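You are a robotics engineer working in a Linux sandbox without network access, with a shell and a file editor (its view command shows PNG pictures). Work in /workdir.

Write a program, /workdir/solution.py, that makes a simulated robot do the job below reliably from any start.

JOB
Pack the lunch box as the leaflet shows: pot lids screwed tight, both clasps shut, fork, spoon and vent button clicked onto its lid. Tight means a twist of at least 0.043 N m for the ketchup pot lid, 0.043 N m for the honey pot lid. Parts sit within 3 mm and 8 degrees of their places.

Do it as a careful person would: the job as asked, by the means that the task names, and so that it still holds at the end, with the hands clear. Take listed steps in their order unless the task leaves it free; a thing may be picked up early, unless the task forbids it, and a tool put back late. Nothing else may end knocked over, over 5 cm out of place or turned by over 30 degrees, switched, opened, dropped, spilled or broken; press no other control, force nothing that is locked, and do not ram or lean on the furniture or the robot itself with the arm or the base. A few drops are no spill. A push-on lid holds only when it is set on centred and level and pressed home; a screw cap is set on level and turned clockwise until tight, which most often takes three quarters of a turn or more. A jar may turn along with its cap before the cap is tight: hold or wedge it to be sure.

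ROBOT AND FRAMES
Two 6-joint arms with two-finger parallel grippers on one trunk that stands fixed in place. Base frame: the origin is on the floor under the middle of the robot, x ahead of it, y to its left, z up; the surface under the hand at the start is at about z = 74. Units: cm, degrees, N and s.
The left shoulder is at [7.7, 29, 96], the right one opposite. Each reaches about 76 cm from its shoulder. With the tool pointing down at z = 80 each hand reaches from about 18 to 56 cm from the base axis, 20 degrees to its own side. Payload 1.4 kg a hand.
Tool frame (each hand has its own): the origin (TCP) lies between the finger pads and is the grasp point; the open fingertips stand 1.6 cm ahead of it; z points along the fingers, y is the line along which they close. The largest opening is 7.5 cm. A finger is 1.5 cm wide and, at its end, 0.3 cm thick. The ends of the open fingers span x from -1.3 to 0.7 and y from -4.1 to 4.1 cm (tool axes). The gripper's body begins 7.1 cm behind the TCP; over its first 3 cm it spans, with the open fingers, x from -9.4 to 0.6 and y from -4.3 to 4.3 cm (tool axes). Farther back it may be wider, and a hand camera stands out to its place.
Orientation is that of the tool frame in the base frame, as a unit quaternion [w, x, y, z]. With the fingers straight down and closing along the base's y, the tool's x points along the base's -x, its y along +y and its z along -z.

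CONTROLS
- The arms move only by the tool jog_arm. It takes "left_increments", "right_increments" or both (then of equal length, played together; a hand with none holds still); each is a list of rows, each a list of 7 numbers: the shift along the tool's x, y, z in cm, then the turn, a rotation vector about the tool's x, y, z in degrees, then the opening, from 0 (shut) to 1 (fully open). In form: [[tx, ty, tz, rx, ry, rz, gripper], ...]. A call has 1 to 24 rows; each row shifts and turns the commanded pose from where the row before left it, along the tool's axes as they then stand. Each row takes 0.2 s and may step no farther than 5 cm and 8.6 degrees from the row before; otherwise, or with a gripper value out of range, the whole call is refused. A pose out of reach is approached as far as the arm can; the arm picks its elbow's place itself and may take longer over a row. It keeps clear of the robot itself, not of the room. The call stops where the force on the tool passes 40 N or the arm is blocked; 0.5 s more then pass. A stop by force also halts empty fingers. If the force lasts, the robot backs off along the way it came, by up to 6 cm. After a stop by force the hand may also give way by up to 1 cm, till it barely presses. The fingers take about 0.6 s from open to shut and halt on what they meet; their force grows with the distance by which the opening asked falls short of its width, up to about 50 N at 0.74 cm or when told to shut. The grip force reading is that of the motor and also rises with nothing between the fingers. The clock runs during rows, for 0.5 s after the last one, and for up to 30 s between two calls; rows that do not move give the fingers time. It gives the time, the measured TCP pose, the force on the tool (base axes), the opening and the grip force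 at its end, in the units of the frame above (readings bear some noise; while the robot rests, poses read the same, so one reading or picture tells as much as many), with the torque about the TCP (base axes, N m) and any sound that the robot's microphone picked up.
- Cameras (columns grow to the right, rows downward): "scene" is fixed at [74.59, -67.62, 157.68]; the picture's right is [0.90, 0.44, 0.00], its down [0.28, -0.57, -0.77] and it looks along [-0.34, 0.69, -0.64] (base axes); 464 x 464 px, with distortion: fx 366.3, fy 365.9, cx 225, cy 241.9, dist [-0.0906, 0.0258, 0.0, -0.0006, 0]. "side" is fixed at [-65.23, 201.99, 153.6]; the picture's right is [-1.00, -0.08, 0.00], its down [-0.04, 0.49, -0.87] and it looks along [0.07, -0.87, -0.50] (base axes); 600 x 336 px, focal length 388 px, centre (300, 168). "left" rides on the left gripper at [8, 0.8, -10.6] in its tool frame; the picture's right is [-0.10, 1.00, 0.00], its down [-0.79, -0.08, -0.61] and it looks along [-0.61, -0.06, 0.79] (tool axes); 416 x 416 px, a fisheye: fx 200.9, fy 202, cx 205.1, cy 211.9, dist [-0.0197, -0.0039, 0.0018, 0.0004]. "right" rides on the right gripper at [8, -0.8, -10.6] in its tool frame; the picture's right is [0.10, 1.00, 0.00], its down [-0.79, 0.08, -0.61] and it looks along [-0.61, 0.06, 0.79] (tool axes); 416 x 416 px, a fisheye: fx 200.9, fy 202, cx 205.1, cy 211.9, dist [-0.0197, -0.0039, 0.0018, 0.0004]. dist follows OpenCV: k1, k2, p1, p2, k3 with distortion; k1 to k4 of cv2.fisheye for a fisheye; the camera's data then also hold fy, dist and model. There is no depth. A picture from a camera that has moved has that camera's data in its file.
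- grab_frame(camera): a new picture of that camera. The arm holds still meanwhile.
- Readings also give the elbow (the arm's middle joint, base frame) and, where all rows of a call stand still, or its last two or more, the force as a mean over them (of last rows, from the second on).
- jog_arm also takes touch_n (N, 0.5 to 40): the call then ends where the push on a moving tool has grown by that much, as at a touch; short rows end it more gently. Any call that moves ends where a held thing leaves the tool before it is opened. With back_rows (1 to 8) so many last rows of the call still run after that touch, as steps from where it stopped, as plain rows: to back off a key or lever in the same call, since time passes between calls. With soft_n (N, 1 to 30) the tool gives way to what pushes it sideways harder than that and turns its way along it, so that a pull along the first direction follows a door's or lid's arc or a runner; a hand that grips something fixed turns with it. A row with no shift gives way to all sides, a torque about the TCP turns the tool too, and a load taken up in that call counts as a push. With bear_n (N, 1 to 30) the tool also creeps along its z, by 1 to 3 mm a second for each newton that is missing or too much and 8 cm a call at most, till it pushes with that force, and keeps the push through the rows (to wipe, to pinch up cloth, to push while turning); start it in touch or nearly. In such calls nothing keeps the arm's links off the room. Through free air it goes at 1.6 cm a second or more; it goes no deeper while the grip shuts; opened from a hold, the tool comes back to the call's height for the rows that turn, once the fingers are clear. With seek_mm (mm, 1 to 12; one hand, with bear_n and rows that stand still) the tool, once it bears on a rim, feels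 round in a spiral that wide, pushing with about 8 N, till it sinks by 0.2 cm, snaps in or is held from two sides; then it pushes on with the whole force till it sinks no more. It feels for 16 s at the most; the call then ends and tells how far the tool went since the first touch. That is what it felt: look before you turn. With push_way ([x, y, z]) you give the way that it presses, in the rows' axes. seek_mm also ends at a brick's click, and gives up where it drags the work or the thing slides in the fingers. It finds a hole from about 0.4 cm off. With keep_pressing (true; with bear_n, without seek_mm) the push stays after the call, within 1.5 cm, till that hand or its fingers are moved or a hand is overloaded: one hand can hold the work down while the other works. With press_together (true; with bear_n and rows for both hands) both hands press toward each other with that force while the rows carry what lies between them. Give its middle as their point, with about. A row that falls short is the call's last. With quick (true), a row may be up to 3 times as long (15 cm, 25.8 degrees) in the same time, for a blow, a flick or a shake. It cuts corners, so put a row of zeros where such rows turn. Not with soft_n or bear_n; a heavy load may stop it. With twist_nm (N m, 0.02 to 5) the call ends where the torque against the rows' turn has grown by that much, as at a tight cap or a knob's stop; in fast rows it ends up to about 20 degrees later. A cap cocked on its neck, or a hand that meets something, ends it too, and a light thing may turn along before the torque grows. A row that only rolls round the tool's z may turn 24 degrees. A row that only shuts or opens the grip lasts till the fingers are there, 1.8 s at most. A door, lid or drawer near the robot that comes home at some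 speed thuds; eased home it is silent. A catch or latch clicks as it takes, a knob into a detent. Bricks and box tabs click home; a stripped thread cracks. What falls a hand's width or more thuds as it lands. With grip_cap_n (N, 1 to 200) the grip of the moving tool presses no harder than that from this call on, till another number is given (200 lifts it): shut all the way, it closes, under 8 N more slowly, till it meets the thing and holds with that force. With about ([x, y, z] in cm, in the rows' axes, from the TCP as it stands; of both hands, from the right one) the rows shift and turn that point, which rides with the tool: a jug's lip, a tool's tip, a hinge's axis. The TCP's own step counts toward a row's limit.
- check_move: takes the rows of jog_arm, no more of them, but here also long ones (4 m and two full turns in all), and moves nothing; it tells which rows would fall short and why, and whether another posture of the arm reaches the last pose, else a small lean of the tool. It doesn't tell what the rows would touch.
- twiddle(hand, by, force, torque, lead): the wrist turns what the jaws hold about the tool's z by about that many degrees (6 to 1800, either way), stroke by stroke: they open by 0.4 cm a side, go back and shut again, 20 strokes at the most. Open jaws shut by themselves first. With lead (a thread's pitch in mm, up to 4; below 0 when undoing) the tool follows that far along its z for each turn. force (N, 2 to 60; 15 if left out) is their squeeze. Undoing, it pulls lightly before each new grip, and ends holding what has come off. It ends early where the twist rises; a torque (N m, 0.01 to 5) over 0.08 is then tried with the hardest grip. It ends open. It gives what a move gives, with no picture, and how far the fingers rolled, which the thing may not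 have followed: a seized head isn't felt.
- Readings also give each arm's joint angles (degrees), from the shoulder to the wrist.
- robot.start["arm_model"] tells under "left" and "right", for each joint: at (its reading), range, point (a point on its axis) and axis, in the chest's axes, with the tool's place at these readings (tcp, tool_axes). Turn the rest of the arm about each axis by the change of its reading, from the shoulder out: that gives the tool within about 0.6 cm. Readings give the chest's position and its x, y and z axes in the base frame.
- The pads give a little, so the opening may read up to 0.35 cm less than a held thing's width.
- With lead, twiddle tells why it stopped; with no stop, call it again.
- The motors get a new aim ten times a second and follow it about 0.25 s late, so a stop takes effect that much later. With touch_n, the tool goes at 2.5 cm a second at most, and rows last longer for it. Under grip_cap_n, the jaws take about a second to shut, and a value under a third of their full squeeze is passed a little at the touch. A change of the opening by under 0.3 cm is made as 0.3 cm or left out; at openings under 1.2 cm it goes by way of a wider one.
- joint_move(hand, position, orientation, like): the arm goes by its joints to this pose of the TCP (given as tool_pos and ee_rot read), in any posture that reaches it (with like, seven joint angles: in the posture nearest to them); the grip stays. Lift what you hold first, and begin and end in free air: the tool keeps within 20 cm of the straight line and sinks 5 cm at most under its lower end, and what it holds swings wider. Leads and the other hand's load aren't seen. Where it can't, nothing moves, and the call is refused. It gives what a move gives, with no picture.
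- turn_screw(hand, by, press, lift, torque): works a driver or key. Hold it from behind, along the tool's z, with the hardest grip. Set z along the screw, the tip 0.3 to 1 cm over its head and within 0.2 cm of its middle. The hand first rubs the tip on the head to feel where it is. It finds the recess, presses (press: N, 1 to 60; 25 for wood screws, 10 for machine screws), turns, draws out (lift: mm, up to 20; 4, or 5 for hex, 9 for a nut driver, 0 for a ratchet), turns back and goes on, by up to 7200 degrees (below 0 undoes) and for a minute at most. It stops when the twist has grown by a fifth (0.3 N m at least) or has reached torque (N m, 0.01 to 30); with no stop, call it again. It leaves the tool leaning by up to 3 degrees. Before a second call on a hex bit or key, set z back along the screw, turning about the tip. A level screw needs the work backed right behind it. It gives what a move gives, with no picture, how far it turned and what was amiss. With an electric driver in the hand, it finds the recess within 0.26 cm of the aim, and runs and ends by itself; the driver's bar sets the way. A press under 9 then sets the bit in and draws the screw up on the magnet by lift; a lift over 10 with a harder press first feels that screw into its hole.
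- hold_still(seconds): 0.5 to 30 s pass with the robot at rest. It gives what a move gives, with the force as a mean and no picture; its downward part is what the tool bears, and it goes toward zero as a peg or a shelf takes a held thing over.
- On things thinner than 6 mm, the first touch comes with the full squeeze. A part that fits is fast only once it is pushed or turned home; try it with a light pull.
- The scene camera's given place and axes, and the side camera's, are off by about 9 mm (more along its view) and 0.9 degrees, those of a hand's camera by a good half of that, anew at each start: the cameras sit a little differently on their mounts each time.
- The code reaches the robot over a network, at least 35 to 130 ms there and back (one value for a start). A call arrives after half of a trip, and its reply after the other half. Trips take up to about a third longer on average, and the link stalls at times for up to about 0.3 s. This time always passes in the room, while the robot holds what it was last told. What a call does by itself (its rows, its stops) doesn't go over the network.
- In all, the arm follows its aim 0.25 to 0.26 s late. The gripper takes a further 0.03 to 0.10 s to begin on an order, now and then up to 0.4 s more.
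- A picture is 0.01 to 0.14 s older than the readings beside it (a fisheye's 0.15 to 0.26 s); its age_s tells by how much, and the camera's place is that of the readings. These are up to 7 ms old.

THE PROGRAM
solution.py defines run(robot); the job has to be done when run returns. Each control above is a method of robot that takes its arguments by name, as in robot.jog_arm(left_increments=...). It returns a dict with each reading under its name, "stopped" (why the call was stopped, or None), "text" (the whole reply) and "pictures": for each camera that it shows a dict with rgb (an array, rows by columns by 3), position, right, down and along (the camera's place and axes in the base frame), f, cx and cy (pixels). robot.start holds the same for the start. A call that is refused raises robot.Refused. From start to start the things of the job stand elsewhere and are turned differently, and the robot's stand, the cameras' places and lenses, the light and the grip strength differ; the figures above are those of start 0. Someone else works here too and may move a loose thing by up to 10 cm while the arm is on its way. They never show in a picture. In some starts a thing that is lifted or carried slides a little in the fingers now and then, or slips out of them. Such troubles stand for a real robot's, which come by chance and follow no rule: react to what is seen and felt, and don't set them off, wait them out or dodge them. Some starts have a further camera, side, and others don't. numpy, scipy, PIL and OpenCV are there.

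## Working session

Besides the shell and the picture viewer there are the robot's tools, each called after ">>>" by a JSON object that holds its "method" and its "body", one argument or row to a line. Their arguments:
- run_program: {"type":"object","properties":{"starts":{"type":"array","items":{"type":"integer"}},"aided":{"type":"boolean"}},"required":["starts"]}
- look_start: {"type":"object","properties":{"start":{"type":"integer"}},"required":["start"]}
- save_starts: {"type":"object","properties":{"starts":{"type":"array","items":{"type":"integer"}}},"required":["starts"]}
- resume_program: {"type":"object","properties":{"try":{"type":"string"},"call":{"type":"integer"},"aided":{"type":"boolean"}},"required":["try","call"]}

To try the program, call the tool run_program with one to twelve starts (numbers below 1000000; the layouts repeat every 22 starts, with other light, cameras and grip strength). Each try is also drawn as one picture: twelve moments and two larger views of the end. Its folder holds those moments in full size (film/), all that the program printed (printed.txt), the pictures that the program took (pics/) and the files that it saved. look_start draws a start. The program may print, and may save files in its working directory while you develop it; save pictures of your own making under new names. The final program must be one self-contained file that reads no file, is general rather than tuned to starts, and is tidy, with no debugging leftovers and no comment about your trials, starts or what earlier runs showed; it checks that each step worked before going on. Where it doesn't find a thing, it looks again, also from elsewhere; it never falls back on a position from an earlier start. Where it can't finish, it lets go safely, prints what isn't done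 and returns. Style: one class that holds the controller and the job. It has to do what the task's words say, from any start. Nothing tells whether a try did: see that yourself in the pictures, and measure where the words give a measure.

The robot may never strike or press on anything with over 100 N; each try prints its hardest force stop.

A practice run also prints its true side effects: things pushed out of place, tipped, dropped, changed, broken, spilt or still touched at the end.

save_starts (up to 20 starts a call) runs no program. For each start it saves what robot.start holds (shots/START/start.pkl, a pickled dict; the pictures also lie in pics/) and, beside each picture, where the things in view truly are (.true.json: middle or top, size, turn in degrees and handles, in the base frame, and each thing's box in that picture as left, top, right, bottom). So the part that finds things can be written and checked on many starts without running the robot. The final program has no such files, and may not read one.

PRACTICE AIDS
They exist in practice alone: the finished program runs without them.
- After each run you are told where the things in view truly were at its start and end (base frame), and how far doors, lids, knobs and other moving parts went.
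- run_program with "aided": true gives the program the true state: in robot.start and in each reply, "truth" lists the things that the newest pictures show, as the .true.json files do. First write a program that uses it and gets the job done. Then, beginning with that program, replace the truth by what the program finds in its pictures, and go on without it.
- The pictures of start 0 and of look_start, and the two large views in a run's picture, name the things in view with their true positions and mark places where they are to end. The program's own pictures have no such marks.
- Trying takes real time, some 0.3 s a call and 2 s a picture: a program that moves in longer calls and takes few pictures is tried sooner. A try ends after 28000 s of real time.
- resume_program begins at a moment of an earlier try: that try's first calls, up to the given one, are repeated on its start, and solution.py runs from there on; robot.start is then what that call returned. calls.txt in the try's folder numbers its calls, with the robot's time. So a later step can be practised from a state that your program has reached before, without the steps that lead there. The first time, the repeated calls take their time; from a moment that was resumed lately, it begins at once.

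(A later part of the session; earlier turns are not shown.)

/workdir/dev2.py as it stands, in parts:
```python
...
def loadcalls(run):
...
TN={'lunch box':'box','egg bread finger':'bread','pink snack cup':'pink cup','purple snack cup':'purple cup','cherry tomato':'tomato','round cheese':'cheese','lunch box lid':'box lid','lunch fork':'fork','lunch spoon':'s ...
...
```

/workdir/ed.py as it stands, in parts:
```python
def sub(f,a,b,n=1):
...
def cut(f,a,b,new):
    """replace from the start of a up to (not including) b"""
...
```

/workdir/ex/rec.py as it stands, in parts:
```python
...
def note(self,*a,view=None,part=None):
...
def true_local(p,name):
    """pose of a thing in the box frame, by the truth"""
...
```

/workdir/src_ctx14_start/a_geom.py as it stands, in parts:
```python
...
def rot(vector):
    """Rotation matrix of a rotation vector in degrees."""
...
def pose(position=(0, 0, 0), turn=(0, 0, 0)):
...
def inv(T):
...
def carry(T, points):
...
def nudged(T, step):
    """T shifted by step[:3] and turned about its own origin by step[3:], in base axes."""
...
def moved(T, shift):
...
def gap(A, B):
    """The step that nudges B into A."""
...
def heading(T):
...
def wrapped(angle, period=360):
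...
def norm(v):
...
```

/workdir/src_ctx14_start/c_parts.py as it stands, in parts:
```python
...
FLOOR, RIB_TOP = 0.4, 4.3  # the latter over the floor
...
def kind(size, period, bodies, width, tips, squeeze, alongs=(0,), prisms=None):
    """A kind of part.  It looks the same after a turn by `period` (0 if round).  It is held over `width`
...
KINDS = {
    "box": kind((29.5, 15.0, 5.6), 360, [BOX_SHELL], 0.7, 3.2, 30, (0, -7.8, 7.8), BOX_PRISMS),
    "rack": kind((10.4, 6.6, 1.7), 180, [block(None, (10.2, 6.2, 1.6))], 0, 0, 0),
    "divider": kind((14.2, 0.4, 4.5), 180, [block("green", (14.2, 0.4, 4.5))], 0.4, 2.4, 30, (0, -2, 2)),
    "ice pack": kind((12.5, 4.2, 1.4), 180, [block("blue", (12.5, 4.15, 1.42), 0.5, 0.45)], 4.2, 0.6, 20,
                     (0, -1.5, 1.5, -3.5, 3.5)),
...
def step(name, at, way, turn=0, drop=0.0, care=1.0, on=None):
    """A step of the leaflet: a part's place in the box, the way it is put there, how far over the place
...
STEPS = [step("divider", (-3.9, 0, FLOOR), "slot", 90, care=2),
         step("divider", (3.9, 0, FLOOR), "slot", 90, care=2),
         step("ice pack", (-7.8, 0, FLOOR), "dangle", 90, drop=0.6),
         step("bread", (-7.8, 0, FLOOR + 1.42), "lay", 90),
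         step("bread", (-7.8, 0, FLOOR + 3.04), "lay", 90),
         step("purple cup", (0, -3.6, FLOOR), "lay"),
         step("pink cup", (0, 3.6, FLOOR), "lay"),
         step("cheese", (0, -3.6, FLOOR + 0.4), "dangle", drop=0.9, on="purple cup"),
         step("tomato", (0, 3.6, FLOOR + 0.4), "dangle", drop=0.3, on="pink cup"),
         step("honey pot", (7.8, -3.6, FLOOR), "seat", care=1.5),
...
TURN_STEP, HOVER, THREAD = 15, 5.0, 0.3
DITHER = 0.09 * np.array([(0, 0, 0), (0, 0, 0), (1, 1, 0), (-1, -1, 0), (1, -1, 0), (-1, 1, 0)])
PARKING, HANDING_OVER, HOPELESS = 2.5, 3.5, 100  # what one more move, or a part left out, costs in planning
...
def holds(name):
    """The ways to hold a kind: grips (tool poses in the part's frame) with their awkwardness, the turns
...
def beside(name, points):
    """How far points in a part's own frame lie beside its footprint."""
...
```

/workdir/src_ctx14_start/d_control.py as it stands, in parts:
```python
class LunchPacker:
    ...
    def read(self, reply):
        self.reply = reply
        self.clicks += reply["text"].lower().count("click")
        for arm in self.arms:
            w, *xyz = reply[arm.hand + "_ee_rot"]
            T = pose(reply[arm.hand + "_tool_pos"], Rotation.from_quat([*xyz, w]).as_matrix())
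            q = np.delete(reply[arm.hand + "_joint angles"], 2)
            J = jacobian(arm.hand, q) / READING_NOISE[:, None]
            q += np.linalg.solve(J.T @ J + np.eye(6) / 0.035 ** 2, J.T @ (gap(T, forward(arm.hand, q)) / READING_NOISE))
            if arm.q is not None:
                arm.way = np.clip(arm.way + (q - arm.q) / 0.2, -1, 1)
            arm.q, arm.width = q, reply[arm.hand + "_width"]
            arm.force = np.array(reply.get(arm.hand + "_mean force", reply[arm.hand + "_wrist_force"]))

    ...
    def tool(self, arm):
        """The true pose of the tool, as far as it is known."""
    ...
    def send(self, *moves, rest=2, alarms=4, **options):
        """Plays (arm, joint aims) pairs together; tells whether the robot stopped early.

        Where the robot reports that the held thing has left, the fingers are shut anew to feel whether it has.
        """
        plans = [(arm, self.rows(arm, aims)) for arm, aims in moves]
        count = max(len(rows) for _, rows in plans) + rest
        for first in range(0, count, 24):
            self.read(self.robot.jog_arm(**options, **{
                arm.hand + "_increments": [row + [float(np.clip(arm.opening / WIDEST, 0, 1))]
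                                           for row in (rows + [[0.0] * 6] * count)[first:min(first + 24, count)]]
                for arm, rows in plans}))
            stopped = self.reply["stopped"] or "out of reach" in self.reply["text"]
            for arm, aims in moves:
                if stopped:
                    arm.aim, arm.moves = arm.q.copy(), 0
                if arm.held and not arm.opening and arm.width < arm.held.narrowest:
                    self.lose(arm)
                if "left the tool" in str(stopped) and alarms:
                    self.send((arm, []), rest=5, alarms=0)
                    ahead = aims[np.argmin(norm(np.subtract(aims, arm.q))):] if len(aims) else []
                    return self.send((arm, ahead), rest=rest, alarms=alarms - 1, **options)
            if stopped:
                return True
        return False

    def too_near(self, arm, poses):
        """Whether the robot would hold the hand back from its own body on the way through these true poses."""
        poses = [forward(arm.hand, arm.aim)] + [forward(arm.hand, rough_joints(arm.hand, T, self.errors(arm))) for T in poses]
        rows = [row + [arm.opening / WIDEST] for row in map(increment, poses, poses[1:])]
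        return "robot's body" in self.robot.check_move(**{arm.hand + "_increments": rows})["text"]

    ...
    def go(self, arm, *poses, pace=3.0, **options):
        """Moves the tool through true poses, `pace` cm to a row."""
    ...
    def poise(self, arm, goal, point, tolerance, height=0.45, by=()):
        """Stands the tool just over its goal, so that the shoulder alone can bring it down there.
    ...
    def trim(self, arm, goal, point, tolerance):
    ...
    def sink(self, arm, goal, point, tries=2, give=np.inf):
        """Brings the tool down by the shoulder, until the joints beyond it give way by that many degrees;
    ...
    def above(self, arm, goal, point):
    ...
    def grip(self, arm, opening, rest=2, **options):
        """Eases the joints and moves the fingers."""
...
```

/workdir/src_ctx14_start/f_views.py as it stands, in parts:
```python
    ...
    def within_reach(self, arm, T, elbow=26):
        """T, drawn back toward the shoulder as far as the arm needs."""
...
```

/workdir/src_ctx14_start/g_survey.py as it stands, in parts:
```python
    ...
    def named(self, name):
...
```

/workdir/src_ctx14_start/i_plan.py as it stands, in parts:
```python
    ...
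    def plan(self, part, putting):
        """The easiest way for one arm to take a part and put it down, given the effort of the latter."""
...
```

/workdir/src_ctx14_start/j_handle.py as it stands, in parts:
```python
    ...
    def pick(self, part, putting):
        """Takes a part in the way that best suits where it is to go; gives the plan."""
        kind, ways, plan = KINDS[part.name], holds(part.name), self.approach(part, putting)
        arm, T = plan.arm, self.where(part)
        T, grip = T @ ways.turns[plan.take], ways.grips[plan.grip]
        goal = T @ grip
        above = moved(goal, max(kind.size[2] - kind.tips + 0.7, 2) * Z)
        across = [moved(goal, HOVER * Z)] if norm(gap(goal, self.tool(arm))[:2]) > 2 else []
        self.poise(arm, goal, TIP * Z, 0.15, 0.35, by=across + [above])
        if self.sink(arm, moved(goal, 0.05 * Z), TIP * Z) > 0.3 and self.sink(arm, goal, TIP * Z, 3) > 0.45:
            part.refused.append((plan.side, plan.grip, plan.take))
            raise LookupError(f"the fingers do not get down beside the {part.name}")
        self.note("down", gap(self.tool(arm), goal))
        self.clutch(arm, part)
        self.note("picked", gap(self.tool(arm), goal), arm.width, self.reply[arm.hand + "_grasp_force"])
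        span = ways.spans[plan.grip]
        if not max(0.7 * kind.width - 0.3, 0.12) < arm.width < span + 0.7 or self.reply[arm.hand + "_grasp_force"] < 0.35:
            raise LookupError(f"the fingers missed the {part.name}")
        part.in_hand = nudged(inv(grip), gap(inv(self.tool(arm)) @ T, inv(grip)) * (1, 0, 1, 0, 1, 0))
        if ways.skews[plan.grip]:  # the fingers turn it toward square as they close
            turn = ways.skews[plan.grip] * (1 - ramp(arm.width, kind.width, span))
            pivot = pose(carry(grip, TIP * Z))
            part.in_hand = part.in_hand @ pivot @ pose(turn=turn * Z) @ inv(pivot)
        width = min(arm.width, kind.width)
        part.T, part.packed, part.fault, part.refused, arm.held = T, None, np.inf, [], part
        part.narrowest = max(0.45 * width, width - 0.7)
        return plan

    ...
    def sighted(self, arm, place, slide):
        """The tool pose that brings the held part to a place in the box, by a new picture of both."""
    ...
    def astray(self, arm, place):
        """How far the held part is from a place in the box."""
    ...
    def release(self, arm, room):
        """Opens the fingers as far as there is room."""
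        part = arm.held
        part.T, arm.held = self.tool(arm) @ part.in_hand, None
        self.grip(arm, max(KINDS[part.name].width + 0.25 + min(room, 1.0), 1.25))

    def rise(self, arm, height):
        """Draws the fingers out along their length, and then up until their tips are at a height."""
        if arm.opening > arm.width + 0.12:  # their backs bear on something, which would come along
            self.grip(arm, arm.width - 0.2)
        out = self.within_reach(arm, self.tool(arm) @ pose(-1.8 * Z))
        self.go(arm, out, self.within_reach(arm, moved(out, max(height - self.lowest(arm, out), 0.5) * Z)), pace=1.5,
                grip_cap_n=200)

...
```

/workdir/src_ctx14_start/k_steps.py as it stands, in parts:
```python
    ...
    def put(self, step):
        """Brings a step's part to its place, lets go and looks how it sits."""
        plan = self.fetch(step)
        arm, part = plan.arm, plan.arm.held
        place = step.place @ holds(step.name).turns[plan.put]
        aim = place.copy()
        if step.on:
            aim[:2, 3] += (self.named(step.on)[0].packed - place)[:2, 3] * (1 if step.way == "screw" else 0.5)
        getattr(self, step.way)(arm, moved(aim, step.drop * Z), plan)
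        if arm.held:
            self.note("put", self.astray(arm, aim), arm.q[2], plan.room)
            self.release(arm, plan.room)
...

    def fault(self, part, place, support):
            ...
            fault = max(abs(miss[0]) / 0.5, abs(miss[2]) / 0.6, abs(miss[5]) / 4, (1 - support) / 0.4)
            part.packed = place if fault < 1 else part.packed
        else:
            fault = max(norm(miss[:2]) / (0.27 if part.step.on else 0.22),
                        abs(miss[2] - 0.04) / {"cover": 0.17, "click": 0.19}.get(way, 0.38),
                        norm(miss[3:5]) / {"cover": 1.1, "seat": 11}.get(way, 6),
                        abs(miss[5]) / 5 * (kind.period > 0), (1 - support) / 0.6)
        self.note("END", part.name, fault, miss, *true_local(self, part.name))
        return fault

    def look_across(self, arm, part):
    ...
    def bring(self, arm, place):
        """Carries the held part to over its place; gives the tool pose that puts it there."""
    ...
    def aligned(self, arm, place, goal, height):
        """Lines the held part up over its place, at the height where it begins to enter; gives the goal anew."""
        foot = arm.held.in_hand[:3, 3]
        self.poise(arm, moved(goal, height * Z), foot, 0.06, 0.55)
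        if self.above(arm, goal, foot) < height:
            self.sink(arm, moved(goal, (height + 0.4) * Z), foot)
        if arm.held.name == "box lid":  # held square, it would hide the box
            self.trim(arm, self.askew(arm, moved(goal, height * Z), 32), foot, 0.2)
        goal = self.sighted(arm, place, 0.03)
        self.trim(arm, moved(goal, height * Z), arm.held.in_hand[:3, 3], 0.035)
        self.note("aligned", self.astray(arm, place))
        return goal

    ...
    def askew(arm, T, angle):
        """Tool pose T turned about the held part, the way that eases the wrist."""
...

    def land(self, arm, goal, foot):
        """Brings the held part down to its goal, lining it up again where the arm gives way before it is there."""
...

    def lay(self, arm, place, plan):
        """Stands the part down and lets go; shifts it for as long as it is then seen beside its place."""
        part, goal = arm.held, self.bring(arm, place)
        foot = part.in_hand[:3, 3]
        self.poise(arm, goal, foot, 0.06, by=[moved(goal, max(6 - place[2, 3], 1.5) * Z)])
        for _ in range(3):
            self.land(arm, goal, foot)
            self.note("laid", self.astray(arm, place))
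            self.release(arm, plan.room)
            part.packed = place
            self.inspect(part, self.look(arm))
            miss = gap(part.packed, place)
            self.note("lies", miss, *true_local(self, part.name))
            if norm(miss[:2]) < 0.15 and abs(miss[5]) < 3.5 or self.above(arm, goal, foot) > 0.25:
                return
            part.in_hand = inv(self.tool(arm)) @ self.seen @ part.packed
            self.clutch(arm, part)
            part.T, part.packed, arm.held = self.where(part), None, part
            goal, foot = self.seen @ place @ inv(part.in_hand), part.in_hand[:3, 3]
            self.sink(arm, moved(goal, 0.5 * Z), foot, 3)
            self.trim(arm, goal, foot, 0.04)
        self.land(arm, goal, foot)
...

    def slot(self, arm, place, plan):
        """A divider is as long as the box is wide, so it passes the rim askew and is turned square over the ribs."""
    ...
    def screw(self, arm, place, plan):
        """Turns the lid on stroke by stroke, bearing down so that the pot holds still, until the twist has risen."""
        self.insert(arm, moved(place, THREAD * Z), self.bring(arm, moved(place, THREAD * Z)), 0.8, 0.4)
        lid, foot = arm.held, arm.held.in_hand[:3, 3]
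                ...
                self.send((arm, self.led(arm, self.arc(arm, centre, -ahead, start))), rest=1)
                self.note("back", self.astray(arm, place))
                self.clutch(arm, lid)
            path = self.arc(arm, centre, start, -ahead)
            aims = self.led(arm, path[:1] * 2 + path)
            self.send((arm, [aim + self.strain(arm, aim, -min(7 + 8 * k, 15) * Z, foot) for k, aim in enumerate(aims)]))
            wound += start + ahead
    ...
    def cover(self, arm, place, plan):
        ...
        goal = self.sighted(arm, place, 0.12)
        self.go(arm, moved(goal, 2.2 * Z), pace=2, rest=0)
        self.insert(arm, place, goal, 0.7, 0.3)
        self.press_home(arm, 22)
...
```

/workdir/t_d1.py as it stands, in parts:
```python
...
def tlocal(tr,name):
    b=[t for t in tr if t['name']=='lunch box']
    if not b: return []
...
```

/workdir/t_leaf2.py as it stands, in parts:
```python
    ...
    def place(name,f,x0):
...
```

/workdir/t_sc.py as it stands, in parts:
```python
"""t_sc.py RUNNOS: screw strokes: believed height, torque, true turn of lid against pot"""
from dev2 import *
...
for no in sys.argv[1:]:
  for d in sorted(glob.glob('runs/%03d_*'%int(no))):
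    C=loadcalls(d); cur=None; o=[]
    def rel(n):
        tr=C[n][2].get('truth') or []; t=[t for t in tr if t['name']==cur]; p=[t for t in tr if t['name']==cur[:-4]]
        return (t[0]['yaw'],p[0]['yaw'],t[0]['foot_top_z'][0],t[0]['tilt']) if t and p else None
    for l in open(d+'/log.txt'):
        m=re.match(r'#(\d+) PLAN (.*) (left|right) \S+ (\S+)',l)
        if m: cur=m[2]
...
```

```bash
cd /workdir && cat > t_l1.py <<'E'
"""t_l1.py RUNNOS: first laying: believed error, true error after release"""
from t_d1 import *
import re,collections
vec=lambda s:np.array([float(x) for x in s.split()])
P={s.name:s.place[:3,3] for s in STEPS}; R=collections.defaultdict(list)
for no in sys.argv[1:]:
  for d in sorted(glob.glob('runs/%03d_*'%int(no))):
    C=loadcalls(d); cur=None; first=False
    for l in open(d+'/log.txt'):
        m=re.match(r'#(\d+) PLAN (.*) (left|right) \S+ (\S+)',l)
        if m: cur=m[2]; first=True; pit=m[3][0]+m[4][:2]
        m=re.match(r'#(\d+) laid \[(.*?)\]',l)
        if m and first:
            first=False; n=int(m[1]); a=vec(m[2])
            t0,t1=(sorted(tlocal(C[k][2].get('truth',[]),cur),key=lambda t:norm(t[:2]-P[cur][:2])-t[2]*(norm(t[:2]-P[cur][:2])<2))[:1] for k in (n,n+2))
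            if t0 and t1: R[cur].append((d[5:].replace('_start','_'),pit,a[:3],t0[0][:2]-P[cur][:2],t1[0][:2]-P[cur][:2]))
for k,v in R.items():
    e=np.array([x[4] for x in v]); b=np.array([x[2][:2] for x in v]); print(k,len(v),'true',e.mean(0),e.std(0),'believed',b.mean(0),b.std(0),'diff sd',(e-b).std(0))
    for x in v:
        if norm(x[4])>.19: print('   ',*x)
E
python t_l1.py 50 52 53
```

```text
bread 48 true [ 0.01 -0.05] [0.07 0.11] believed [0.01 0.  ] [0.06 0.07] diff sd [0.05 0.09]
    050_15 r21 [ 0.15 -0.08 -0.09] [ 0.2  -0.23] [ 0.2  -0.23]
    050_16 r7. [ 0.07 -0.09  0.04] [ 0.  -0.1] [ 0.  -0.2]
    050_17 r0. [ 0.19 -0.18  0.18] [ 0.28 -0.07] [ 0.18 -0.11]
    052_5 r0. [ 0.   -0.17  0.26] [ 0.06 -0.21] [ 0.06 -0.21]
    052_6 r21 [0.06 0.06 0.12] [-0.01 -0.08] [ 0.07 -0.19]
    053_32 r7. [-0.12  0.12  0.43] [-0.1   0.06] [-0.1   0.16]
    053_33 r7. [-0.01 -0.06  0.08] [ 0.   -0.24] [ 0.   -0.24]
    053_34 r7. [-0.04  0.05  0.07] [-0.09  0.09] [-0.14  0.22]
purple cup 23 true [-0.01  0.01] [0.08 0.07] believed [-0.01  0.01] [0.05 0.07] diff sd [0.08 0.07]
    052_1 r0. [-0.02 -0.08  0.08] [-0.19 -0.04] [-0.19 -0.04]
    053_37 r0. [0.03 0.03 0.05] [ 0.07 -0.2 ] [ 0.07 -0.2 ]
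pink cup 22 true [0.02 0.06] [0.1  0.14] believed [0.01 0.03] [0.07 0.08] diff sd [0.07 0.1 ]
    050_14 l14 [0.12 0.11 0.19] [0.27 0.44] [0.27 0.44]
    050_18 l14 [0.04 0.21 0.3 ] [0.08 0.21] [0.08 0.21]
    052_6 l7. [0.15 0.17 0.14] [0.12 0.33] [0.12 0.33]
    052_8 r7. [-0.09  0.12  0.1 ] [-0.13  0.07] [-0.23  0.08]
    053_32 r7. [-0.07  0.12  0.1 ] [0.03 0.2 ] [0.03 0.2 ]
```

```bash
cd /workdir && cat t_end.py | head -30; python t_end.py 53 | cut -c1-220; grep -h "hangs" runs/053*/log.txt | sed 's/.*hangs //' | awk '{printf "%s %s %s | ", $1,$2,$3} NR%6==0 {print ""}' | head -12
```

```text
"""END estimates against truth, by kind"""
import sys,glob,re,numpy as np
from solution import STEPS
out={}
for r in sys.argv[1:]:
  if not r.isdigit(): continue
  for d in sorted(glob.glob(f'/workdir/runs/{int(r):03d}_start*')):
    for l in open(d+'/log.txt'):
        m=re.match(r'#(\d+) END (.*?) ([\d.]+) \[(.*?)\](.*)',l)
        if not m: continue
        e=np.array(m[4].split(),float); tr=[np.array(t.split(),float) for t in re.findall(r'\[(.*?)\]',m[5])]
        if not tr: continue
        st=[s for s in STEPS if s.name==m[2]]
        t=max(tr,key=lambda t:t[2]+.01*t[0]); s=min(st,key=lambda s:np.linalg.norm(s.place[:3,3]-t[:3])); o=t[:3]-s.place[:3,3]
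        out.setdefault(m[2],[]).append((d.split('start')[1]+'#'+m[1],e,o,t))
for k,v in out.items():
    T=np.array([x[2] for x in v]); E=np.array([x[1][:3] for x in v])-T
    print('%-15s n=%d true mean %s sd %s max %.2f | est err mean %s sd %s'%(k,len(v),T.mean(0).round(2),T.std(0).round(2),np.hypot(*T[:,:2].T).max(),E.mean(0).round(2),E.std(0).round(2)))
    if 'v' in sys.argv:
      for n,e,o,t in v:
        if np.hypot(*o[:2])>.2 or np.hypot(*(e[:2]-o[:2]))>.2 or t[4]>2 or abs(o[2])>.15: print('     ',n,'est',e,'true',o.round(2),t[3:])
divider         n=16 true mean [ 0.   -0.04  0.  ] sd [0.04 0.07 0.  ] max 0.20 | est err mean [-0.01 -0.01  0.  ] sd [0.04 0.07 0.1 ]
ice pack        n=8 true mean [0.11 0.02 0.  ] sd [0.14 0.11 0.  ] max 0.30 | est err mean [-0.02  0.03  0.13] sd [0.03 0.07 0.05]
bread           n=17 true mean [ 0.   -0.05 -0.03] sd [0.06 0.16 0.01] max 0.34 | est err mean [0.02 0.03 0.09] sd [0.04 0.08 0.06]
purple cup      n=9 true mean [0.02 0.02 0.  ] sd [0.05 0.11 0.  ] max 0.24 | est err mean [0.   0.01 0.08] sd [0.04 0.03 0.03]
pink cup        n=8 true mean [-0.01  0.04  0.  ] sd [0.07 0.09 0.  ] max 0.21 | est err mean [0.01 0.01 0.1 ] sd [0.04 0.05 0.04]
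cheese          n=8 true mean [-0.04  0.09  0.  ] sd [0.1  0.19 0.  ] max 0.50 | est err mean [ 0.02 -0.02  0.13] sd [0.05 0.03 0.05]
tomato          n=8 true mean [0.01 0.01 0.  ] sd [0.09 0.14 0.  ] max 0.34 | est err mean [ 0.03 -0.04  0.08] sd [0.04 0.05 0.04]
honey pot       n=8 true mean [-0.02 -0.05  0.  ] sd [0.05 0.04 0.  ] max 0.16 | est err mean [-0.01  0.03 -0.  ] sd [0.04 0.04 0.1 ]
ketchup pot     n=8 true mean [-0.02 -0.08  0.  ] sd [0.04 0.12 0.  ] max 0.38 | est err mean [0.   0.04 0.09] sd [0.06 0.07 0.08]
honey pot lid   n=7 true mean [-0.06 -0.01  0.  ] sd [0.02 0.08 0.  ] max 0.14 | est err mean [ 0.03 -0.01  0.09] sd [0.05 0.09 0.08]
ketchup pot lid n=7 true mean [-0.05 -0.    0.  ] sd [0.07 0.05 0.  ] max 0.15 | est err mean [ 0.06 -0.03  0.19] sd [0.12 0.12 0.11]
box lid         n=7 true mean [-0.3  -0.46  0.11] sd [0.68 1.08 0.14] max 3.67 | est err mean [ 0.32  0.45 -0.04] sd [0.76 1.09 0.07]
fork            n=6 true mean [-0.03 -0.07 -0.05] sd [0.05 0.05 0.  ] max 0.18 | est err mean [0.05 0.06 0.1 ] sd [0.04 0.04 0.04]
spoon           n=3 true mean [-0.03  0.02 -0.05] sd [0.05 0.   0.  ] max 0.10 | est err mean [ 0.01 -0.03 -0.01] sd [0.08 0.   0.04]
vent button     n=1 true mean [-0.05  0.03 -0.05] sd [0. 0. 0.] max 0.06 | est err mean [ 0.05 -0.01  0.04] sd [0. 0. 0.]
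[0.03 .00 .02 | [0.05 .07 -.02 | [0.04 .04 .07 | [-.08 .14 -.18 | [-.00 .01 -.06 | [-.07 -.21 -.19 | 
[-.04 -.09 -.17 | [-.06 -.06 -.10 | [-.03 -.02 -.06 | [-.07 -.04 .14 | [-.03 -.05 .19 | [-.01 -.09 .08 | 
[-.02 -.03 .11 | [0.10 -.05 .14 | [0.04 .04 .15 | [0.02 .12 .38 | [-.02 .02 .43 | [-.01 .03 .13 | 
[-.07 .05 .22 | [0.03 -.03 .15 | [0.06 .03 -.32 | [0.05 -.01 -.49 | [0.01 -.00 -.33 | [0.02 .02 .25 | 
[-.01 -.13 .22 | [-.01 -.05 .09 | [0.00 .04 -.04 | [-.03 .16 .36 | [-.02 .03 .31 | [-.12 .03 -.07 | 
[-.08 .04 -.09 | [-.06 .05 -.07 | [-.01 -.05 -.09 | [-.07 .12 .01 | [0.04 -.07 -.17 | [-.04 .05 -.11 | 
[0.02 .08 .06 | [-.02 -.02 -.01 | [0.07 .00 .01 | [-.02 .00 .41 | [0.12 -.05 .03 | [0.05 .02 .07 | 
```

```bash
cd /workdir && cat > t_sl.py <<'E'
"""t_sl.py RUNNOS: slip-outs and how the thing lay afterwards"""
from t_d1 import *
import re
for no in sys.argv[1:]:
  for d in sorted(glob.glob('runs/%03d_*'%int(no))):
    try: L=open(d+'/log.txt').read()
    except: continue
    C=None
    for m in re.finditer(r'#(\d+) TROUBLE the (.*?) has slipped out of the fingers (.*)',L):
        C=C or loadcalls(d); n=int(m[1]); name=m[2]
        def get(k): return [t for t in (C[min(k,len(C)-1)][2].get('truth') or []) if TN.get(t['name'],t['name'])==name]
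        r=C[n][2]; h=[x for x in ('left','right') if x+'_increments' in C[n][1]][0]
        a=get(n+2); P=np.array(r[h+'_tool_pos']); a=sorted(a,key=lambda t:norm(np.subtract(t['centre'],P)[:2]))[:1]
        b=[t for t in C[n][2].get('truth') or [] if t['name']=='lunch box']
        print(d[5:],n,name,'|',' '.join(x.split(':')[0] for x in m[3].split(' < ')[2:]),'| tool',P.round(0),[(t['centre'],t['tilt']) for t in a],'inbox' if a and b and beside('box',carry(inv(pose(b[0]['centre'],b[0]['yaw']*Z)),a[0]['centre']))<0 else '')
E
python t_sl.py 37 38 39 40 45 46 47 48 49 50 52 53 | cut -c1-200; ls runs | wc -l
```

```text
038_start4 449 pink cup | go lift fetch | tool [42.  2. 82.] [([45.2, 1.7, 76.5], 0)] inbox
038_start6 349 purple cup | go lift fetch | tool [ 35. -24.  80.] [([35.4, -21.6, 76.1], 0)] 
040_start11 664 honey pot lid | screw pack attempt | tool [33. -9. 80.] [([35.5, -10.6, 78.5], 0)] inbox
040_start12 268 bread | go lift fetch | tool [ 32. -29.  78.] [([32.1, -29.2, 75.6], 0)] 
040_start2 429 pink cup | nudge trim lay | tool [ 48. -13.  79.] [([50.5, -12.5, 76.5], 0)] inbox
048_start2 316 pink cup | go lift fetch | tool [ 43. -20.  82.] [([50.6, -12.6, 76.5], 0)] inbox
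050_start14 366 pink cup | nudge sink lay | tool [46.  2. 80.] [([46.7, 2.3, 76.5], 0)] inbox
050_start14 721 honey pot | go glide travel | tool [44. -7. 86.] [([44.1, -7.3, 76.9], 0)] inbox
050_start15 387 bread | go lift fetch | tool [ 38. -41.  80.] [([37.7, -41.6, 75.6], 32)] 
050_start15 447 bread | send go lift | tool [ 37. -43.  80.] [([37.9, -42.4, 75.8], 90)] 
050_start18 421 pink cup | nudge sink lay | tool [46. -3. 80.] [([46.1, -2.9, 76.5], 0)] inbox
052_start0 132 tomato | go glide travel | tool [28. -4. 82.] [([29.8, -6.1, 76.2], 64)] 
052_start1 183 cheese | go glide travel | tool [35. -8. 84.] [([35.6, -9.5, 75.8], 0)] 
053_start33 667 honey pot lid | screw put pack | tool [ 36. -13.  80.] [([33.6, -10.9, 77.5], 81)] inbox
053_start33 802 honey pot lid | go lift fetch | tool [ 35. -14.  83.] [([33.1, -13.4, 77.6], 69)] inbox
053_start34 648 ketchup pot | go glide travel | tool [ 46. -10.  86.] [([43.7, -20.6, 76.5], 180)] 
116
```

```bash
cd /workdir && cat > t_fin.py <<'E'
"""t_fin.py RUNNOS [v]: last known true place of every part in the box frame; flags > 0.25"""
from t_d1 import *
import re
for no in sys.argv[1:]:
  if not no.isdigit(): continue
  for d in sorted(glob.glob('runs/%03d_*'%int(no)),key=lambda d:int(d.split('start')[1])):
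    C=loadcalls(d); last={}
    for i,(n,k,r) in enumerate(C):
        tr=r.get('truth') or []; b=[t for t in tr if t['name']=='lunch box']
        if not b: continue
        B=pose(np.subtract(b[0]['centre'],(0,0,2.8)),b[0]['yaw']*Z)
        for t in tr:
            if t['name']!='lunch box': last[t['name'],t.get('id',t.get('size',[0])[0]),(carry(inv(B),t['centre'])[0]>0 if 'divider' in t['name'] else t['foot_top_z'][0]-B[2,3]>2.6 if 'bread' in t['name'] and beside('box',carry(inv(B),t['centre']))<0 else 2 if 'bread' in t['name'] else 0)]=(i,np.r_[carry(inv(B),t['centre'])[:2],t['foot_top_z'][0]-B[2,3]],wrapped(t['yaw']-b[0]['yaw']),t['tilt'],t['size'] if 'size' in t else 0)
    o=[]; worst=0
    for s in STEPS:
        c=[v for k,v in last.items() if TN.get(k[0],k[0])==s.name]
        if not c: o.append(s.name+' ?'); continue
        i,p,yaw,tilt,size=min(c,key=lambda v:norm(v[1]-s.place[:3,3])); e=p-s.place[:3,3]; per=KINDS[s.name].period
        ya=wrapped(yaw-heading(s.place),per) if per else 0
        if norm(e[:2])>.22 or abs(e[2])>.2 or abs(ya)>4 or (tilt>3 and s.name!='tomato'): o.append('%s #%d %s %d/%d'%(s.name,i,e,ya,tilt))
    L=open(d+'/log.txt').read()
    try: P=open(d+'/printed.txt').read().strip().split('\n')[-1][:70]
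    except: P=''
    print(d[5:],'calls',len(C),'t %d'%C[-1][2].get('clock',0),'trbl',L.count('TROUBLE'),'|',P); print('    ',' ; '.join(o).replace('0.','.'))
E
python t_fin.py 52 53 | cut -c1-420
```

```text
052_start0 calls 812 t 1297 trbl 1 | The lunch box is packed.
     divider #811 [-.06  .09  .  ] -90/0 ; divider #811 [-.04 -.05  .  ] -90/0 ; ice pack #811 [ .09 -.12  .  ] -90/0 ; bread #811 [ .04  .01 -.02] -90/0 ; bread #811 [-.05  .05 -.04] -90/0 ; tomato #811 [-.12  .11 -1.1 ] 0/64 ; vent button ? ; spoon ?
052_start1 calls 1001 t 1572 trbl 2 | The lunch box is packed.
     divider #1000 [-.   -.05  .  ] -90/0 ; divider #1000 [.   .05 .  ] -90/0 ; ice pack #1000 [ .01 -.19  .  ] -90/0 ; bread #1000 [ .11 -.16 -.02] -89/0 ; bread #1000 [-.01 -.09 -.04] -89/0 ; vent button ? ; spoon ?
052_start3 calls 1008 t 1481 trbl 1 | The lunch box is packed.
     divider #1007 [-.02  .11  .  ] -90/0 ; divider #1007 [-.04  .02  .  ] -90/0 ; ice pack #1007 [ .07 -.03  .  ] -90/0 ; bread #1007 [ .13 -.16 -.02] -90/0 ; bread #1007 [-.05 -.09 -.04] -90/0 ; vent button #781 [-12.02   2.45  -6.25] 0/0
052_start4 calls 809 t 1288 trbl 0 | The lunch box is packed.
     divider #808 [ .09 -.04  .  ] -90/0 ; divider #808 [.12 .1  .  ] -90/0 ; ice pack #808 [-.06  .17  .  ] -90/0 ; bread #808 [-.01 -.04 -.02] -90/0 ; bread #808 [-.01 -.04 -.04] -90/0 ; cheese #808 [-.06  .23 -.  ] 0/0 ; vent button ? ; spoon ?
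052_start5 calls 662 t 981 trbl 7 | Not done: purple cup, pink cup, cheese, tomato, honey pot, ketchup pot
     divider #661 [-.3  .2  .4] -90/13 ; divider #661 [-.1  .   .8] -90/6 ; ice pack #661 [ .1  .2 -1.8] -90/9 ; bread #468 [-.1  -.04  .88] 89/5 ; bread #468 [-.1  -.04 -.74] 89/5 ; purple cup #661 [ .   .  -.3] 0/9 ; pink cup #661 [ 15.2 -12.  -18.6] 0/0 ; cheese #661 [ -9.9 -1.9 -19. ] 0/0 ; tomato #661 [  3.3 -15.3 -19.8] 0/139 ; honey pot #661 [ 32.9  -.6 -18.6] 0/0 ; ketchup pot #661 [ 18.8 -11.2 -18.6] 0/0 ; hTraceback (most recent call last):
  File "/workdir/t_fin.py", line 13, in <module>
    if t['name']!='lunch box': last[t['name'],t.get('id',t.get('size',[0])[0]),(carry(inv(B),t['centre'])[0]>0 if 'divider' in t['name'] else t['foot_top_z'][0]-B[2,3]>2.6 if 'bread' in t['name'] and beside('box',carry(inv(B),t['centre']))<0 else 2 if 'bread' in t['name'] else 0)]=(i,np.r_[carry(inv(B),t['centre'])[:2],t['foot_top_z'][0]-B[2,3]],wrapped(t['yaw']-b[0]['yaw']),t['tilt'],t['size'] if 'size' in t else 0)
                                                                                                                                                                                                                                                                                                                                 ~^^^^^^^^^^^^^^
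KeyError: 'foot_top_z'
```

```bash
cd /workdir && cat > t_fin.py <<'E'
"""t_fin.py RUNNOS: last known true place of every part in the box frame; flags > 0.22"""
from t_d1 import *
import re
for no in sys.argv[1:]:
  if not no.isdigit(): continue
  for d in sorted(glob.glob('runs/%03d_*'%int(no)),key=lambda d:int(d.split('start')[1])):
    C=loadcalls(d); last={}
    for i,(n,k,r) in enumerate(C):
        tr=r.get('truth') or []; b=[t for t in tr if t['name']=='lunch box']
        if not b: continue
        B=pose(np.subtract(b[0]['centre'],(0,0,2.8)),b[0]['yaw']*Z); now={}
        for t in tr:
            if 'centre' in t and 'yaw' in t: now.setdefault(TN.get(t['name'],t['name']),[]).append((i,carry(inv(B),t['centre']),wrapped(t['yaw']-b[0]['yaw']),t.get('tilt',0)))
        for k,v in now.items():
            if len(v)>=len(last.get(k,[])[:2]): last[k]=v
    o=[]
    for s in STEPS:
        c=last.get(s.name); mid=s.place[:3,3]+KINDS[s.name].size[2]/2*Z
        if not c or (s.way=='click' and c[0][0]<len(C)-25): o.append(s.name[:5]+'?'); continue
        i,p,yaw,tilt=min(c,key=lambda v:norm(v[1]-mid)); e=p-mid; per=KINDS[s.name].period
        ya=wrapped(yaw-(0 if s.place[0,0]<.5 else 0),per) if per else 0
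        if norm(e[:2])>.22 or abs(e[2])>.22 or abs(ya)>4 or (tilt>3 and s.name!='tomato'): o.append('%s %s %d/%d'%(s.name,e.round(2),ya,tilt))
    L=open(d+'/log.txt').read()
    try: P=open(d+'/printed.txt').read().strip().split('\n')[-1][:50]
    except: P=''
    print(d[5:],'n',len(C),'t %d'%C[-1][2].get('clock',0),'trbl',L.count('TROUBLE'),'|',P,'|',' ; '.join(o[:6]).replace('0.','.'))
E
python t_fin.py 52 53 | cut -c1-330
```

```text
052_start0 n 812 t 1297 trbl 1 | The lunch box is packed. | vent ? ; spoon?
052_start1 n 1001 t 1572 trbl 2 | The lunch box is packed. | vent ? ; spoon?
052_start3 n 1008 t 1481 trbl 1 | The lunch box is packed. | vent ?
052_start4 n 809 t 1288 trbl 0 | The lunch box is packed. | cheese [-.06  .23 -.  ] 0/0 ; vent ? ; spoon?
052_start5 n 662 t 981 trbl 7 | Not done: purple cup, pink cup, cheese, tomato, ho | divider [-.3   .2   1.25] 0/13 ; divider [-.1   .    1.25] 0/6 ; ice pack [ .1  .2 -1.1] 0/9 ; bread [-2.    2.5   .06] 0/9 ; bread [-2.    2.5  -1.56] 0/9 ; purple cup [.  .  .2] 0/9
052_start6 n 849 t 1316 trbl 0 | The lunch box is packed. | bread [ .09 -.23 -.06] 1/0
052_start7 n 975 t 1577 trbl 2 | The lunch box is packed. | ice pack [ .24 -.16  .  ] 1/0 ; vent ?
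052_start8 n 825 t 1349 trbl 1 | The lunch box is packed. | ice pack [ .17 -.21  .  ] 0/0 ; bread [ .17 -.21 -.04] 1/0 ; cheese [ .08  .25 -.  ] 0/0 ; vent ? ; spoon?
053_start24 n 997 t 1598 trbl 7 | Not done: box lid, vent button, spoon, fork, clasp | box lid [-1.97 -3.1   .42] -15/0 ; vent ? ; spoon? ; fork [ 26.95 -21.91  -6.3 ] -106/0
053_start31 n 1017 t 1561 trbl 3 | The lunch box is packed. | ice pack [.26 .16 .  ] 0/0 ; bread [ .08  .24 -.04] -1/0 ; tomato [.55 .51 .  ] 0/41 ; vent ? ; spoon?
053_start32 n 1091 t 1737 trbl 5 | The lunch box is packed. | bread [-.12  .19 -.04] 1/0 ; purple cup [.27 .31 .  ] 0/0 ; pink cup [-.42  .58  .  ] 0/0 ; cheese [ .06  .5  -.  ] 0/0 ; tomato [-.2   .29  .  ] 0/0 ; vent ?
053_start33 n 1232 t 1896 trbl 5 | The lunch box is packed. | ice pack [-.09 -.41  .  ] 1/0 ; bread [-.06 -1.01 -.04] 3/0 ; bread [-.16 -.92 -.06] 3/0 ; tomato [.28 .62 .  ] 0/41 ; honey pot [-.62 -1.53  .7 ] 0/0 ; honey pot lid [-.85  2.76 -2.  ] 0/13
053_start34 n 1807 t 2550 trbl 9 | Not done: ketchup pot lid, box lid, vent button, s | ice pack [.17 .2  .  ] 0/0 ; ketchup pot [-.24  .14  .  ] 0/180 ; ketchup pot lid [-29.6  -7.6  -2.9] 0/0 ; box lid [-23.11  14.15  -5.17] 66/0 ; vent ? ; spoon?
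053_start35 n 1005 t 1564 trbl 2 | The lunch box is packed. | 
053_start36 n 738 t 1242 trbl 1 | The lunch box is packed. | cheese [-.01  .24 -.  ] 0/0 ; vent ? ; spoon?
053_start37 n 816 t 1347 trbl 0 | The lunch box is packed. | ice pack [ .3  -.03  .  ] -1/0 ; cheese [-.24 -.1  -.  ] 0/0 ; vent ?
```

```bash
cd /workdir && cat > t_l2.py <<'E'
"""t_l2.py RUNNOS name: at 'put': believed error, true before and after release and rise (box frame), tool x heading"""
from t_d1 import *
import re,collections
vec=lambda s:np.array([float(x) for x in s.split()])
name=sys.argv[1]; P=[s.place[:3,3] for s in STEPS if s.name==name][0]; A=[]
for no in sys.argv[2:]:
  for d in sorted(glob.glob('runs/%03d_*'%int(no))):
    C=loadcalls(d); cur=None
    for l in open(d+'/log.txt'):
        m=re.match(r'#(\d+) PLAN (.*) (left|right) \S+ (\S+)',l)
        if m: cur=m[2]; pit=m[3][0]+m[4][:2]; h=m[3]
        m=re.match(r'#(\d+) put \[(.*?)\]',l)
        if m and cur==name:
            n=int(m[1]); a=vec(m[2])
            t=[sorted(tlocal(C[min(k,len(C)-1)][2].get('truth',[]),cur),key=lambda t:norm(t[:2]-P[:2])-t[2]*(norm(t[:2]-P[:2])<2))[:1] for k in (n,n+1,n+3)]
            if not all(t): continue
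            r=C[n][2]; w,*xyz=r[h+'_ee_rot']; R=Rotation.from_quat([*xyz,w]).as_matrix(); by=[t['yaw'] for t in r['truth'] if t['name']=='lunch box'][0]
            tx=rot(-by*Z)@R[:,0]; tx=tx[:2]/norm(tx[:2]); M=np.array([tx,[-tx[1],tx[0]]])
            A.append(np.r_[M@(t[0][0][:2]-P[:2]-a[:2]),M@(t[1][0][:2]-t[0][0][:2]),M@(t[2][0][:2]-t[1][0][:2])])
            print((d[5:].replace('_start','_')+' '+pit+' bel %s true %s z%.1f rel %s end %s tx %s'%(a[:3],(t[0][0][:2]-P[:2]).round(2),t[0][0][2],(t[1][0][:2]-P[:2]).round(2),(t[2][0][:2]-P[:2]).round(2),tx.round(1))).replace('0.','.'))
A=np.array(A); print('tool axes: true-believed, release shift, rise shift',np.median(A,0),A.std(0))
E
python t_l2.py cheese 52 53;  python t_l2.py tomato 52 53 | tail -1; python t_l2.py "ice pack" 52 53 | tail -9
```

```text
052_0 l7. bel [-.07 -.05  1.07] true [-.01 -.17] z2.8 rel [-.01 -.17] end [-.01 -.17] tx [-.9 -.5]
052_1 l14 bel [-.01 -.09  1.13] true [-.04 -.21] z3.0 rel [-.04 -.21] end [-.04 -.21] tx [-.5 -.9]
052_3 r14 bel [-.04  .08  1.01] true [.1  .11] z2.7 rel [-.09  .18] end [-.09  .18] tx [ . -1.]
052_3 r14 bel [-.   -.02  .78] true [-.05  .28] z2.2 rel [-.09  .18] end [-.09  .18] tx [ .3 -1. ]
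052_4 r. bel [.01 .03 .97] true [-.18  .15] z2.6 rel [-.18  .15] end [-.18  .15] tx [ .5 -.9]
052_6 r. bel [-.02  .    1.09] true [-.15  .08] z2.8 rel [-.15  .08] end [-.15  .08] tx [ .8 -.5]
052_7 r. bel [-.   -.05  .98] true [ .08 -.16] z2.7 rel [ .08 -.16] end [ .08 -.16] tx [-.2  1. ]
052_8 r. bel [ .01 -.04  .85] true [.06 .15] z2.4 rel [.08 .25] end [.08 .25] tx [ .5 -.9]
053_24 r7. bel [.04 .04 .97] true [-.1  .1] z2.7 rel [-.1  .1] end [-.1  .1] tx [ .5 -.9]
053_31 r7. bel [-.03 -.05  1.09] true [-.04 -.08] z2.8 rel [ .05 -.12] end [ .05 -.12] tx [-.3  1. ]
053_32 l7. bel [-.02  .02  1.33] true [-.04  .1 ] z2.9 rel [.05 .5 ] end [.05 .5 ] tx [-.7 -.7]
053_33 r. bel [.06 .03 .58] true [-.04  .1 ] z2.1 rel [-.14  .1 ] end [-.14  .1 ] tx [ .7 -.7]
053_34 r7. bel [.02 .02 1.15] true [-.09  .05] z3.0 rel [-.05  .15] end [-.05  .15] tx [-. -1.]
053_35 l. bel [-.06  .05  .83] true [ .02 -.08] z2.6 rel [ .02 -.08] end [ .02 -.08] tx [-.9 -.5]
053_36 l21 bel [.02 .08 .96] true [.08 .2 ] z2.7 rel [.08 .2 ] end [.08 .2 ] tx [-.9 -.5]
053_37 r7. bel [-.02  .    1.31] true [-.04 -.  ] z3.0 rel [-.24 -.1 ] end [-.24 -.1 ] tx [ .7 -.8]
tool axes: true-believed, release shift, rise shift [-0.08 -0.01  0.    0.    0.    0.  ] [0.09 0.09 0.09 0.08 0.   0.  ]
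tool axes: true-believed, release shift, rise shift [-0.    0.03  0.    0.    0.    0.  ] [0.06 0.11 0.02 0.04 0.03 0.04]
053_24 r14 bel [.03 .   .62] true [. .] z1.6 rel [. .] end [. .] tx [-. -1.]
053_31 r. bel [-.03 -.02  .54] true [-.05  .18] z1.6 rel [.17 .2 ] end [.17 .2 ] tx [-.  1.]
053_32 r14 bel [.04 .04 .75] true [-.   -.04] z1.8 rel [ .3  -.03] end [ .3  -.03] tx [ . -1.]
053_33 r14 bel [ .03 -.03  .75] true [ .   -.24] z1.7 rel [ .1  -.13] end [ .1  -.13] tx [-. -1.]
053_34 r7. bel [ .01 -.    .27] true [.   .05] z1.3 rel [.17 .2 ] end [.17 .2 ] tx [-. -1.]
053_35 r14 bel [-.02  .03  .91] true [-.09 -.05] z1.9 rel [-.09 -.05] end [-.09 -.05] tx [-. -1.]
053_36 r14 bel [-.04  .05  .49] true [-.04 -.04] z1.5 rel [-.04 -.04] end [-.04 -.04] tx [ . -1.]
053_37 r14 bel [.07 .   .61] true [ .1  -.03] z1.7 rel [ .1  -.03] end [ .3  -.03] tx [-.1 -1. ]
tool axes: true-believed, release shift, rise shift [ 0.08 -0.01  0.    0.    0.    0.  ] [0.1  0.06 0.06 0.11 0.01 0.05]
```

```bash
cd /workdir
python - <<'E'
from ed import sub,cut
K='src/k_steps.py'; J='src/j_handle.py'; C='src/c_parts.py'; D='src/d_control.py'
cut(K,"    def land(self","    def slot(self",'''    def lay(self, arm, place, plan):
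        """Holds the part just over its place, no deeper than the fingers go, until it hangs there with the joints at ease."""
        part, plan.room = arm.held, 0
        deepest = place @ holds(part.name).grips[plan.grip]

        def hanging(goal):
            return moved(goal, max((self.seen @ deepest - goal)[2, 3] + 0.1, -0.05) * Z), part.in_hand[:3, 3]
        goal, foot = hanging(self.bring(arm, place))
        self.poise(arm, goal, foot, 0.1, by=[moved(goal, max(6 - place[2, 3], 1.5) * Z)])
        goal, foot = hanging(self.sighted(arm, place, 0.05))
        self.note("anew", self.astray(arm, place))
        for count in range(6):
            self.trim(arm, goal if count < 4 else moved(goal, self.above(arm, goal, foot) * Z), foot, 0.04)
            if count < 4:
                self.sink(arm, goal, foot, 3, 0.22)
            self.grip(arm, 0)
            self.note("hangs", self.astray(arm, place))
            if norm(self.astray(arm, place)[:2]) < 0.08 and abs(self.above(arm, goal, foot)) < 0.18 + 0.08 * count:
                return

''')
sub(C,'''(-7.8, 0, FLOOR), "dangle", 90, drop=0.6)''','''(-7.8, 0, FLOOR), "lay", 90, drop=1.0)''')
sub(C,'''FLOOR + 1.42), "lay", 90)''','''FLOOR + 1.42), "lay", 90, drop=0.2)''')
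sub(C,'''FLOOR + 3.04), "lay", 90)''','''FLOOR + 3.04), "lay", 90, drop=0.2)''')
sub(C,'''(0, -3.6, FLOOR), "lay")''','''(0, -3.6, FLOOR), "lay", drop=0.2)''')
sub(C,'''(0, 3.6, FLOOR), "lay")''','''(0, 3.6, FLOOR), "lay", drop=0.2)''')
sub(C,'"dangle", drop=0.9','"lay", drop=0.8')
sub(C,'"dangle", drop=0.3','"lay", drop=0.4')
# release / unwedge
sub(J,"self.grip(arm, max(KINDS[part.name].width + 0.25 + min(room, 1.0), 1.25))","self.grip(arm, max(KINDS[part.name].width + 0.25 + min(room, 1.0), arm.width + 0.38, 1.25))")
sub(J,"if arm.opening > arm.width + 0.12:","if arm.opening > arm.width + 0.3:")
# soft food: run-up
sub(J,'''        self.note("down", gap(self.tool(arm), goal))
''','''        self.note("down", gap(self.tool(arm), goal))
        if kind.squeeze < 2 and part.packed is None and arm.opening < ways.spans[plan.grip] + 1.2:
            self.grip(arm, ways.spans[plan.grip] + 1.5)  # the fingers shut most gently after a run-up
''')
sub(D,'''return "robot's body" in self.robot.check_move(**{arm.hand + "_increments": rows})["text"]''',
'''answer = self.robot.check_move(**{arm.hand + "_increments": rows})["text"]
        return "robot's body" in answer or "other arm" in answer''')
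sub(D,"hold the hand back from its own body on","hold the hand back from its body or its other arm on")
# the lid is turned askew level
sub(K,'''        foot = arm.held.in_hand[:3, 3]
        self.poise(arm, moved(goal, height * Z), foot, 0.06, 0.55)
        if self.above(arm, goal, foot) < height:
            self.sink(arm, moved(goal, (height + 0.4) * Z), foot)
        if arm.held.name == "box lid":  # held square, it would hide the box
            self.trim(arm, self.askew(arm, moved(goal, height * Z), 32), foot, 0.2)
        goal = self.sighted(arm, place, 0.03)
''','''        hides = arm.held.name == "box lid"
        if hides:  # the box shows only past a lid that is held askew
            self.go(arm, self.within_reach(arm, self.askew(arm, moved(goal, 2 * Z), 32)), pace=1.3)
            goal = self.sighted(arm, place, 0.03)
            self.go(arm, moved(goal, 2 * Z), pace=1.3, rest=0)
        foot = arm.held.in_hand[:3, 3]
        self.poise(arm, moved(goal, height * Z), foot, 0.06, 0.55)
        if self.above(arm, goal, foot) < height:
            self.sink(arm, moved(goal, (height + 0.4) * Z), foot)
        if not hides:
            goal = self.sighted(arm, place, 0.03)
''')
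sub(K,'''        self.go(arm, moved(goal, 2.2 * Z), pace=2, rest=0)
        self.insert''','''        self.go(arm, moved(goal, 2.4 * Z), pace=2, rest=0)
        self.insert''')
sub(K,"THREAD * Z)), 0.8, 0.4)","THREAD * Z)), 0.8, 0.3)")
sub(C,"DITHER = 0.09 * np.array([(0, 0, 0), (0, 0, 0), (1, 1, 0), (-1, -1, 0), (1, -1, 0), (-1, 1, 0)])",
"DITHER = 0.1 * np.array([(0, 0, 0), (0, 0, 0), (1, 1, 0), (-1, -1, 0), (1, -1, 0), (-1, 1, 0),\n                         (2.5, 0, 0), (-2.5, 0, 0), (0, 2.5, 0), (0, -2.5, 0)])")
sub(K,'''            aim[:2, 3] += (self.named(step.on)[0].packed - place)[:2, 3] * (1 if step.way == "screw" else 0.5)''',
'''            aim[:2, 3] += (self.named(step.on)[0].packed - place)[:2, 3] / 2''')
sub(K,'''            part.packed = place if fault < 1 else part.packed
        else:
            fault = max(norm(miss[:2]) / (0.27 if part.step.on else 0.22),
                        abs(miss[2] - 0.04) / {"cover": 0.17, "click": 0.19}.get(way, 0.38),
                        norm(miss[3:5]) / {"cover": 1.1, "seat": 11}.get(way, 6),
                        abs(miss[5]) / 5 * (kind.period > 0), (1 - support) / 0.6)
        self.note("END", part.name, fault, miss, *true_local(self, part.name))
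''','''            part.packed = place if fault < 1 else part.packed
        else:
            fault = max(norm(miss[:2]) / 0.28, abs(miss[2] - 0.06) / {"cover": 0.17, "click": 0.19}.get(way, 0.38),
                        norm(miss[3:5]) / {"cover": 1.1, "seat": 11}.get(way, 7),
                        abs(miss[5]) / 6 * (kind.period > 0), (1 - support) / 0.6)
            if abs(miss[2]) < 0.35 and norm(miss[3:5]) < 11:  # it stands level, and its middle shows most surely
                part.packed = nudged(place, miss * (1, 1, 0, 0, 0, 1))
        self.note("END", part.name, fault, miss, *true_local(self, part.name))
''')
sub(K,'''                self.note("back", self.astray(arm, place))
''','''                self.note("back", self.astray(arm, place))
                arm.aim = arm.aim + np.clip(arm.q - arm.expected, -1, 1) / 2
''')
sub(K,"-min(7 + 8 * k, 15) * Z","-min(7 + 8 * k, 15 if wound < 400 else 18) * Z")
E
grep -n "def nudged" -A6 src/a_geom.py; grep -n "def gap" -A5 src/a_geom.py; grep -n "cost > 2 \* seating" -B5 -A6 src/i_plan.py | head -5
```

```text
44:def nudged(T, step):
45-    """T shifted by step[:3] and turned about its own origin by step[3:], in base axes."""
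46-    step = np.asarray(step, float)
47-    return pose(T[:3, 3] + step[:3], rot(step[3:]) @ T[:3, :3])
48-
49-
50-def moved(T, shift):
60:def gap(A, B):
61-    """The step that nudges B into A."""
62-    return np.r_[A[:3, 3] - B[:3, 3], rotvec(A[:3, :3] @ B[:3, :3].T)]
63-
64-
65-def increment(A, B):
112-        """The part for a step, the place it has to go by if one hand cannot do it all, and the effort."""
113-        seating = self.seating(step, self.box.T, self.seat_room(step))
114-        part = min((part for part in self.named(step.name) if part.step is None or part.step is step),
115-                   key=lambda part: (part.step is None, self.plan(part, seating).cost))
116-        cost = self.plan(part, seating).cost
```

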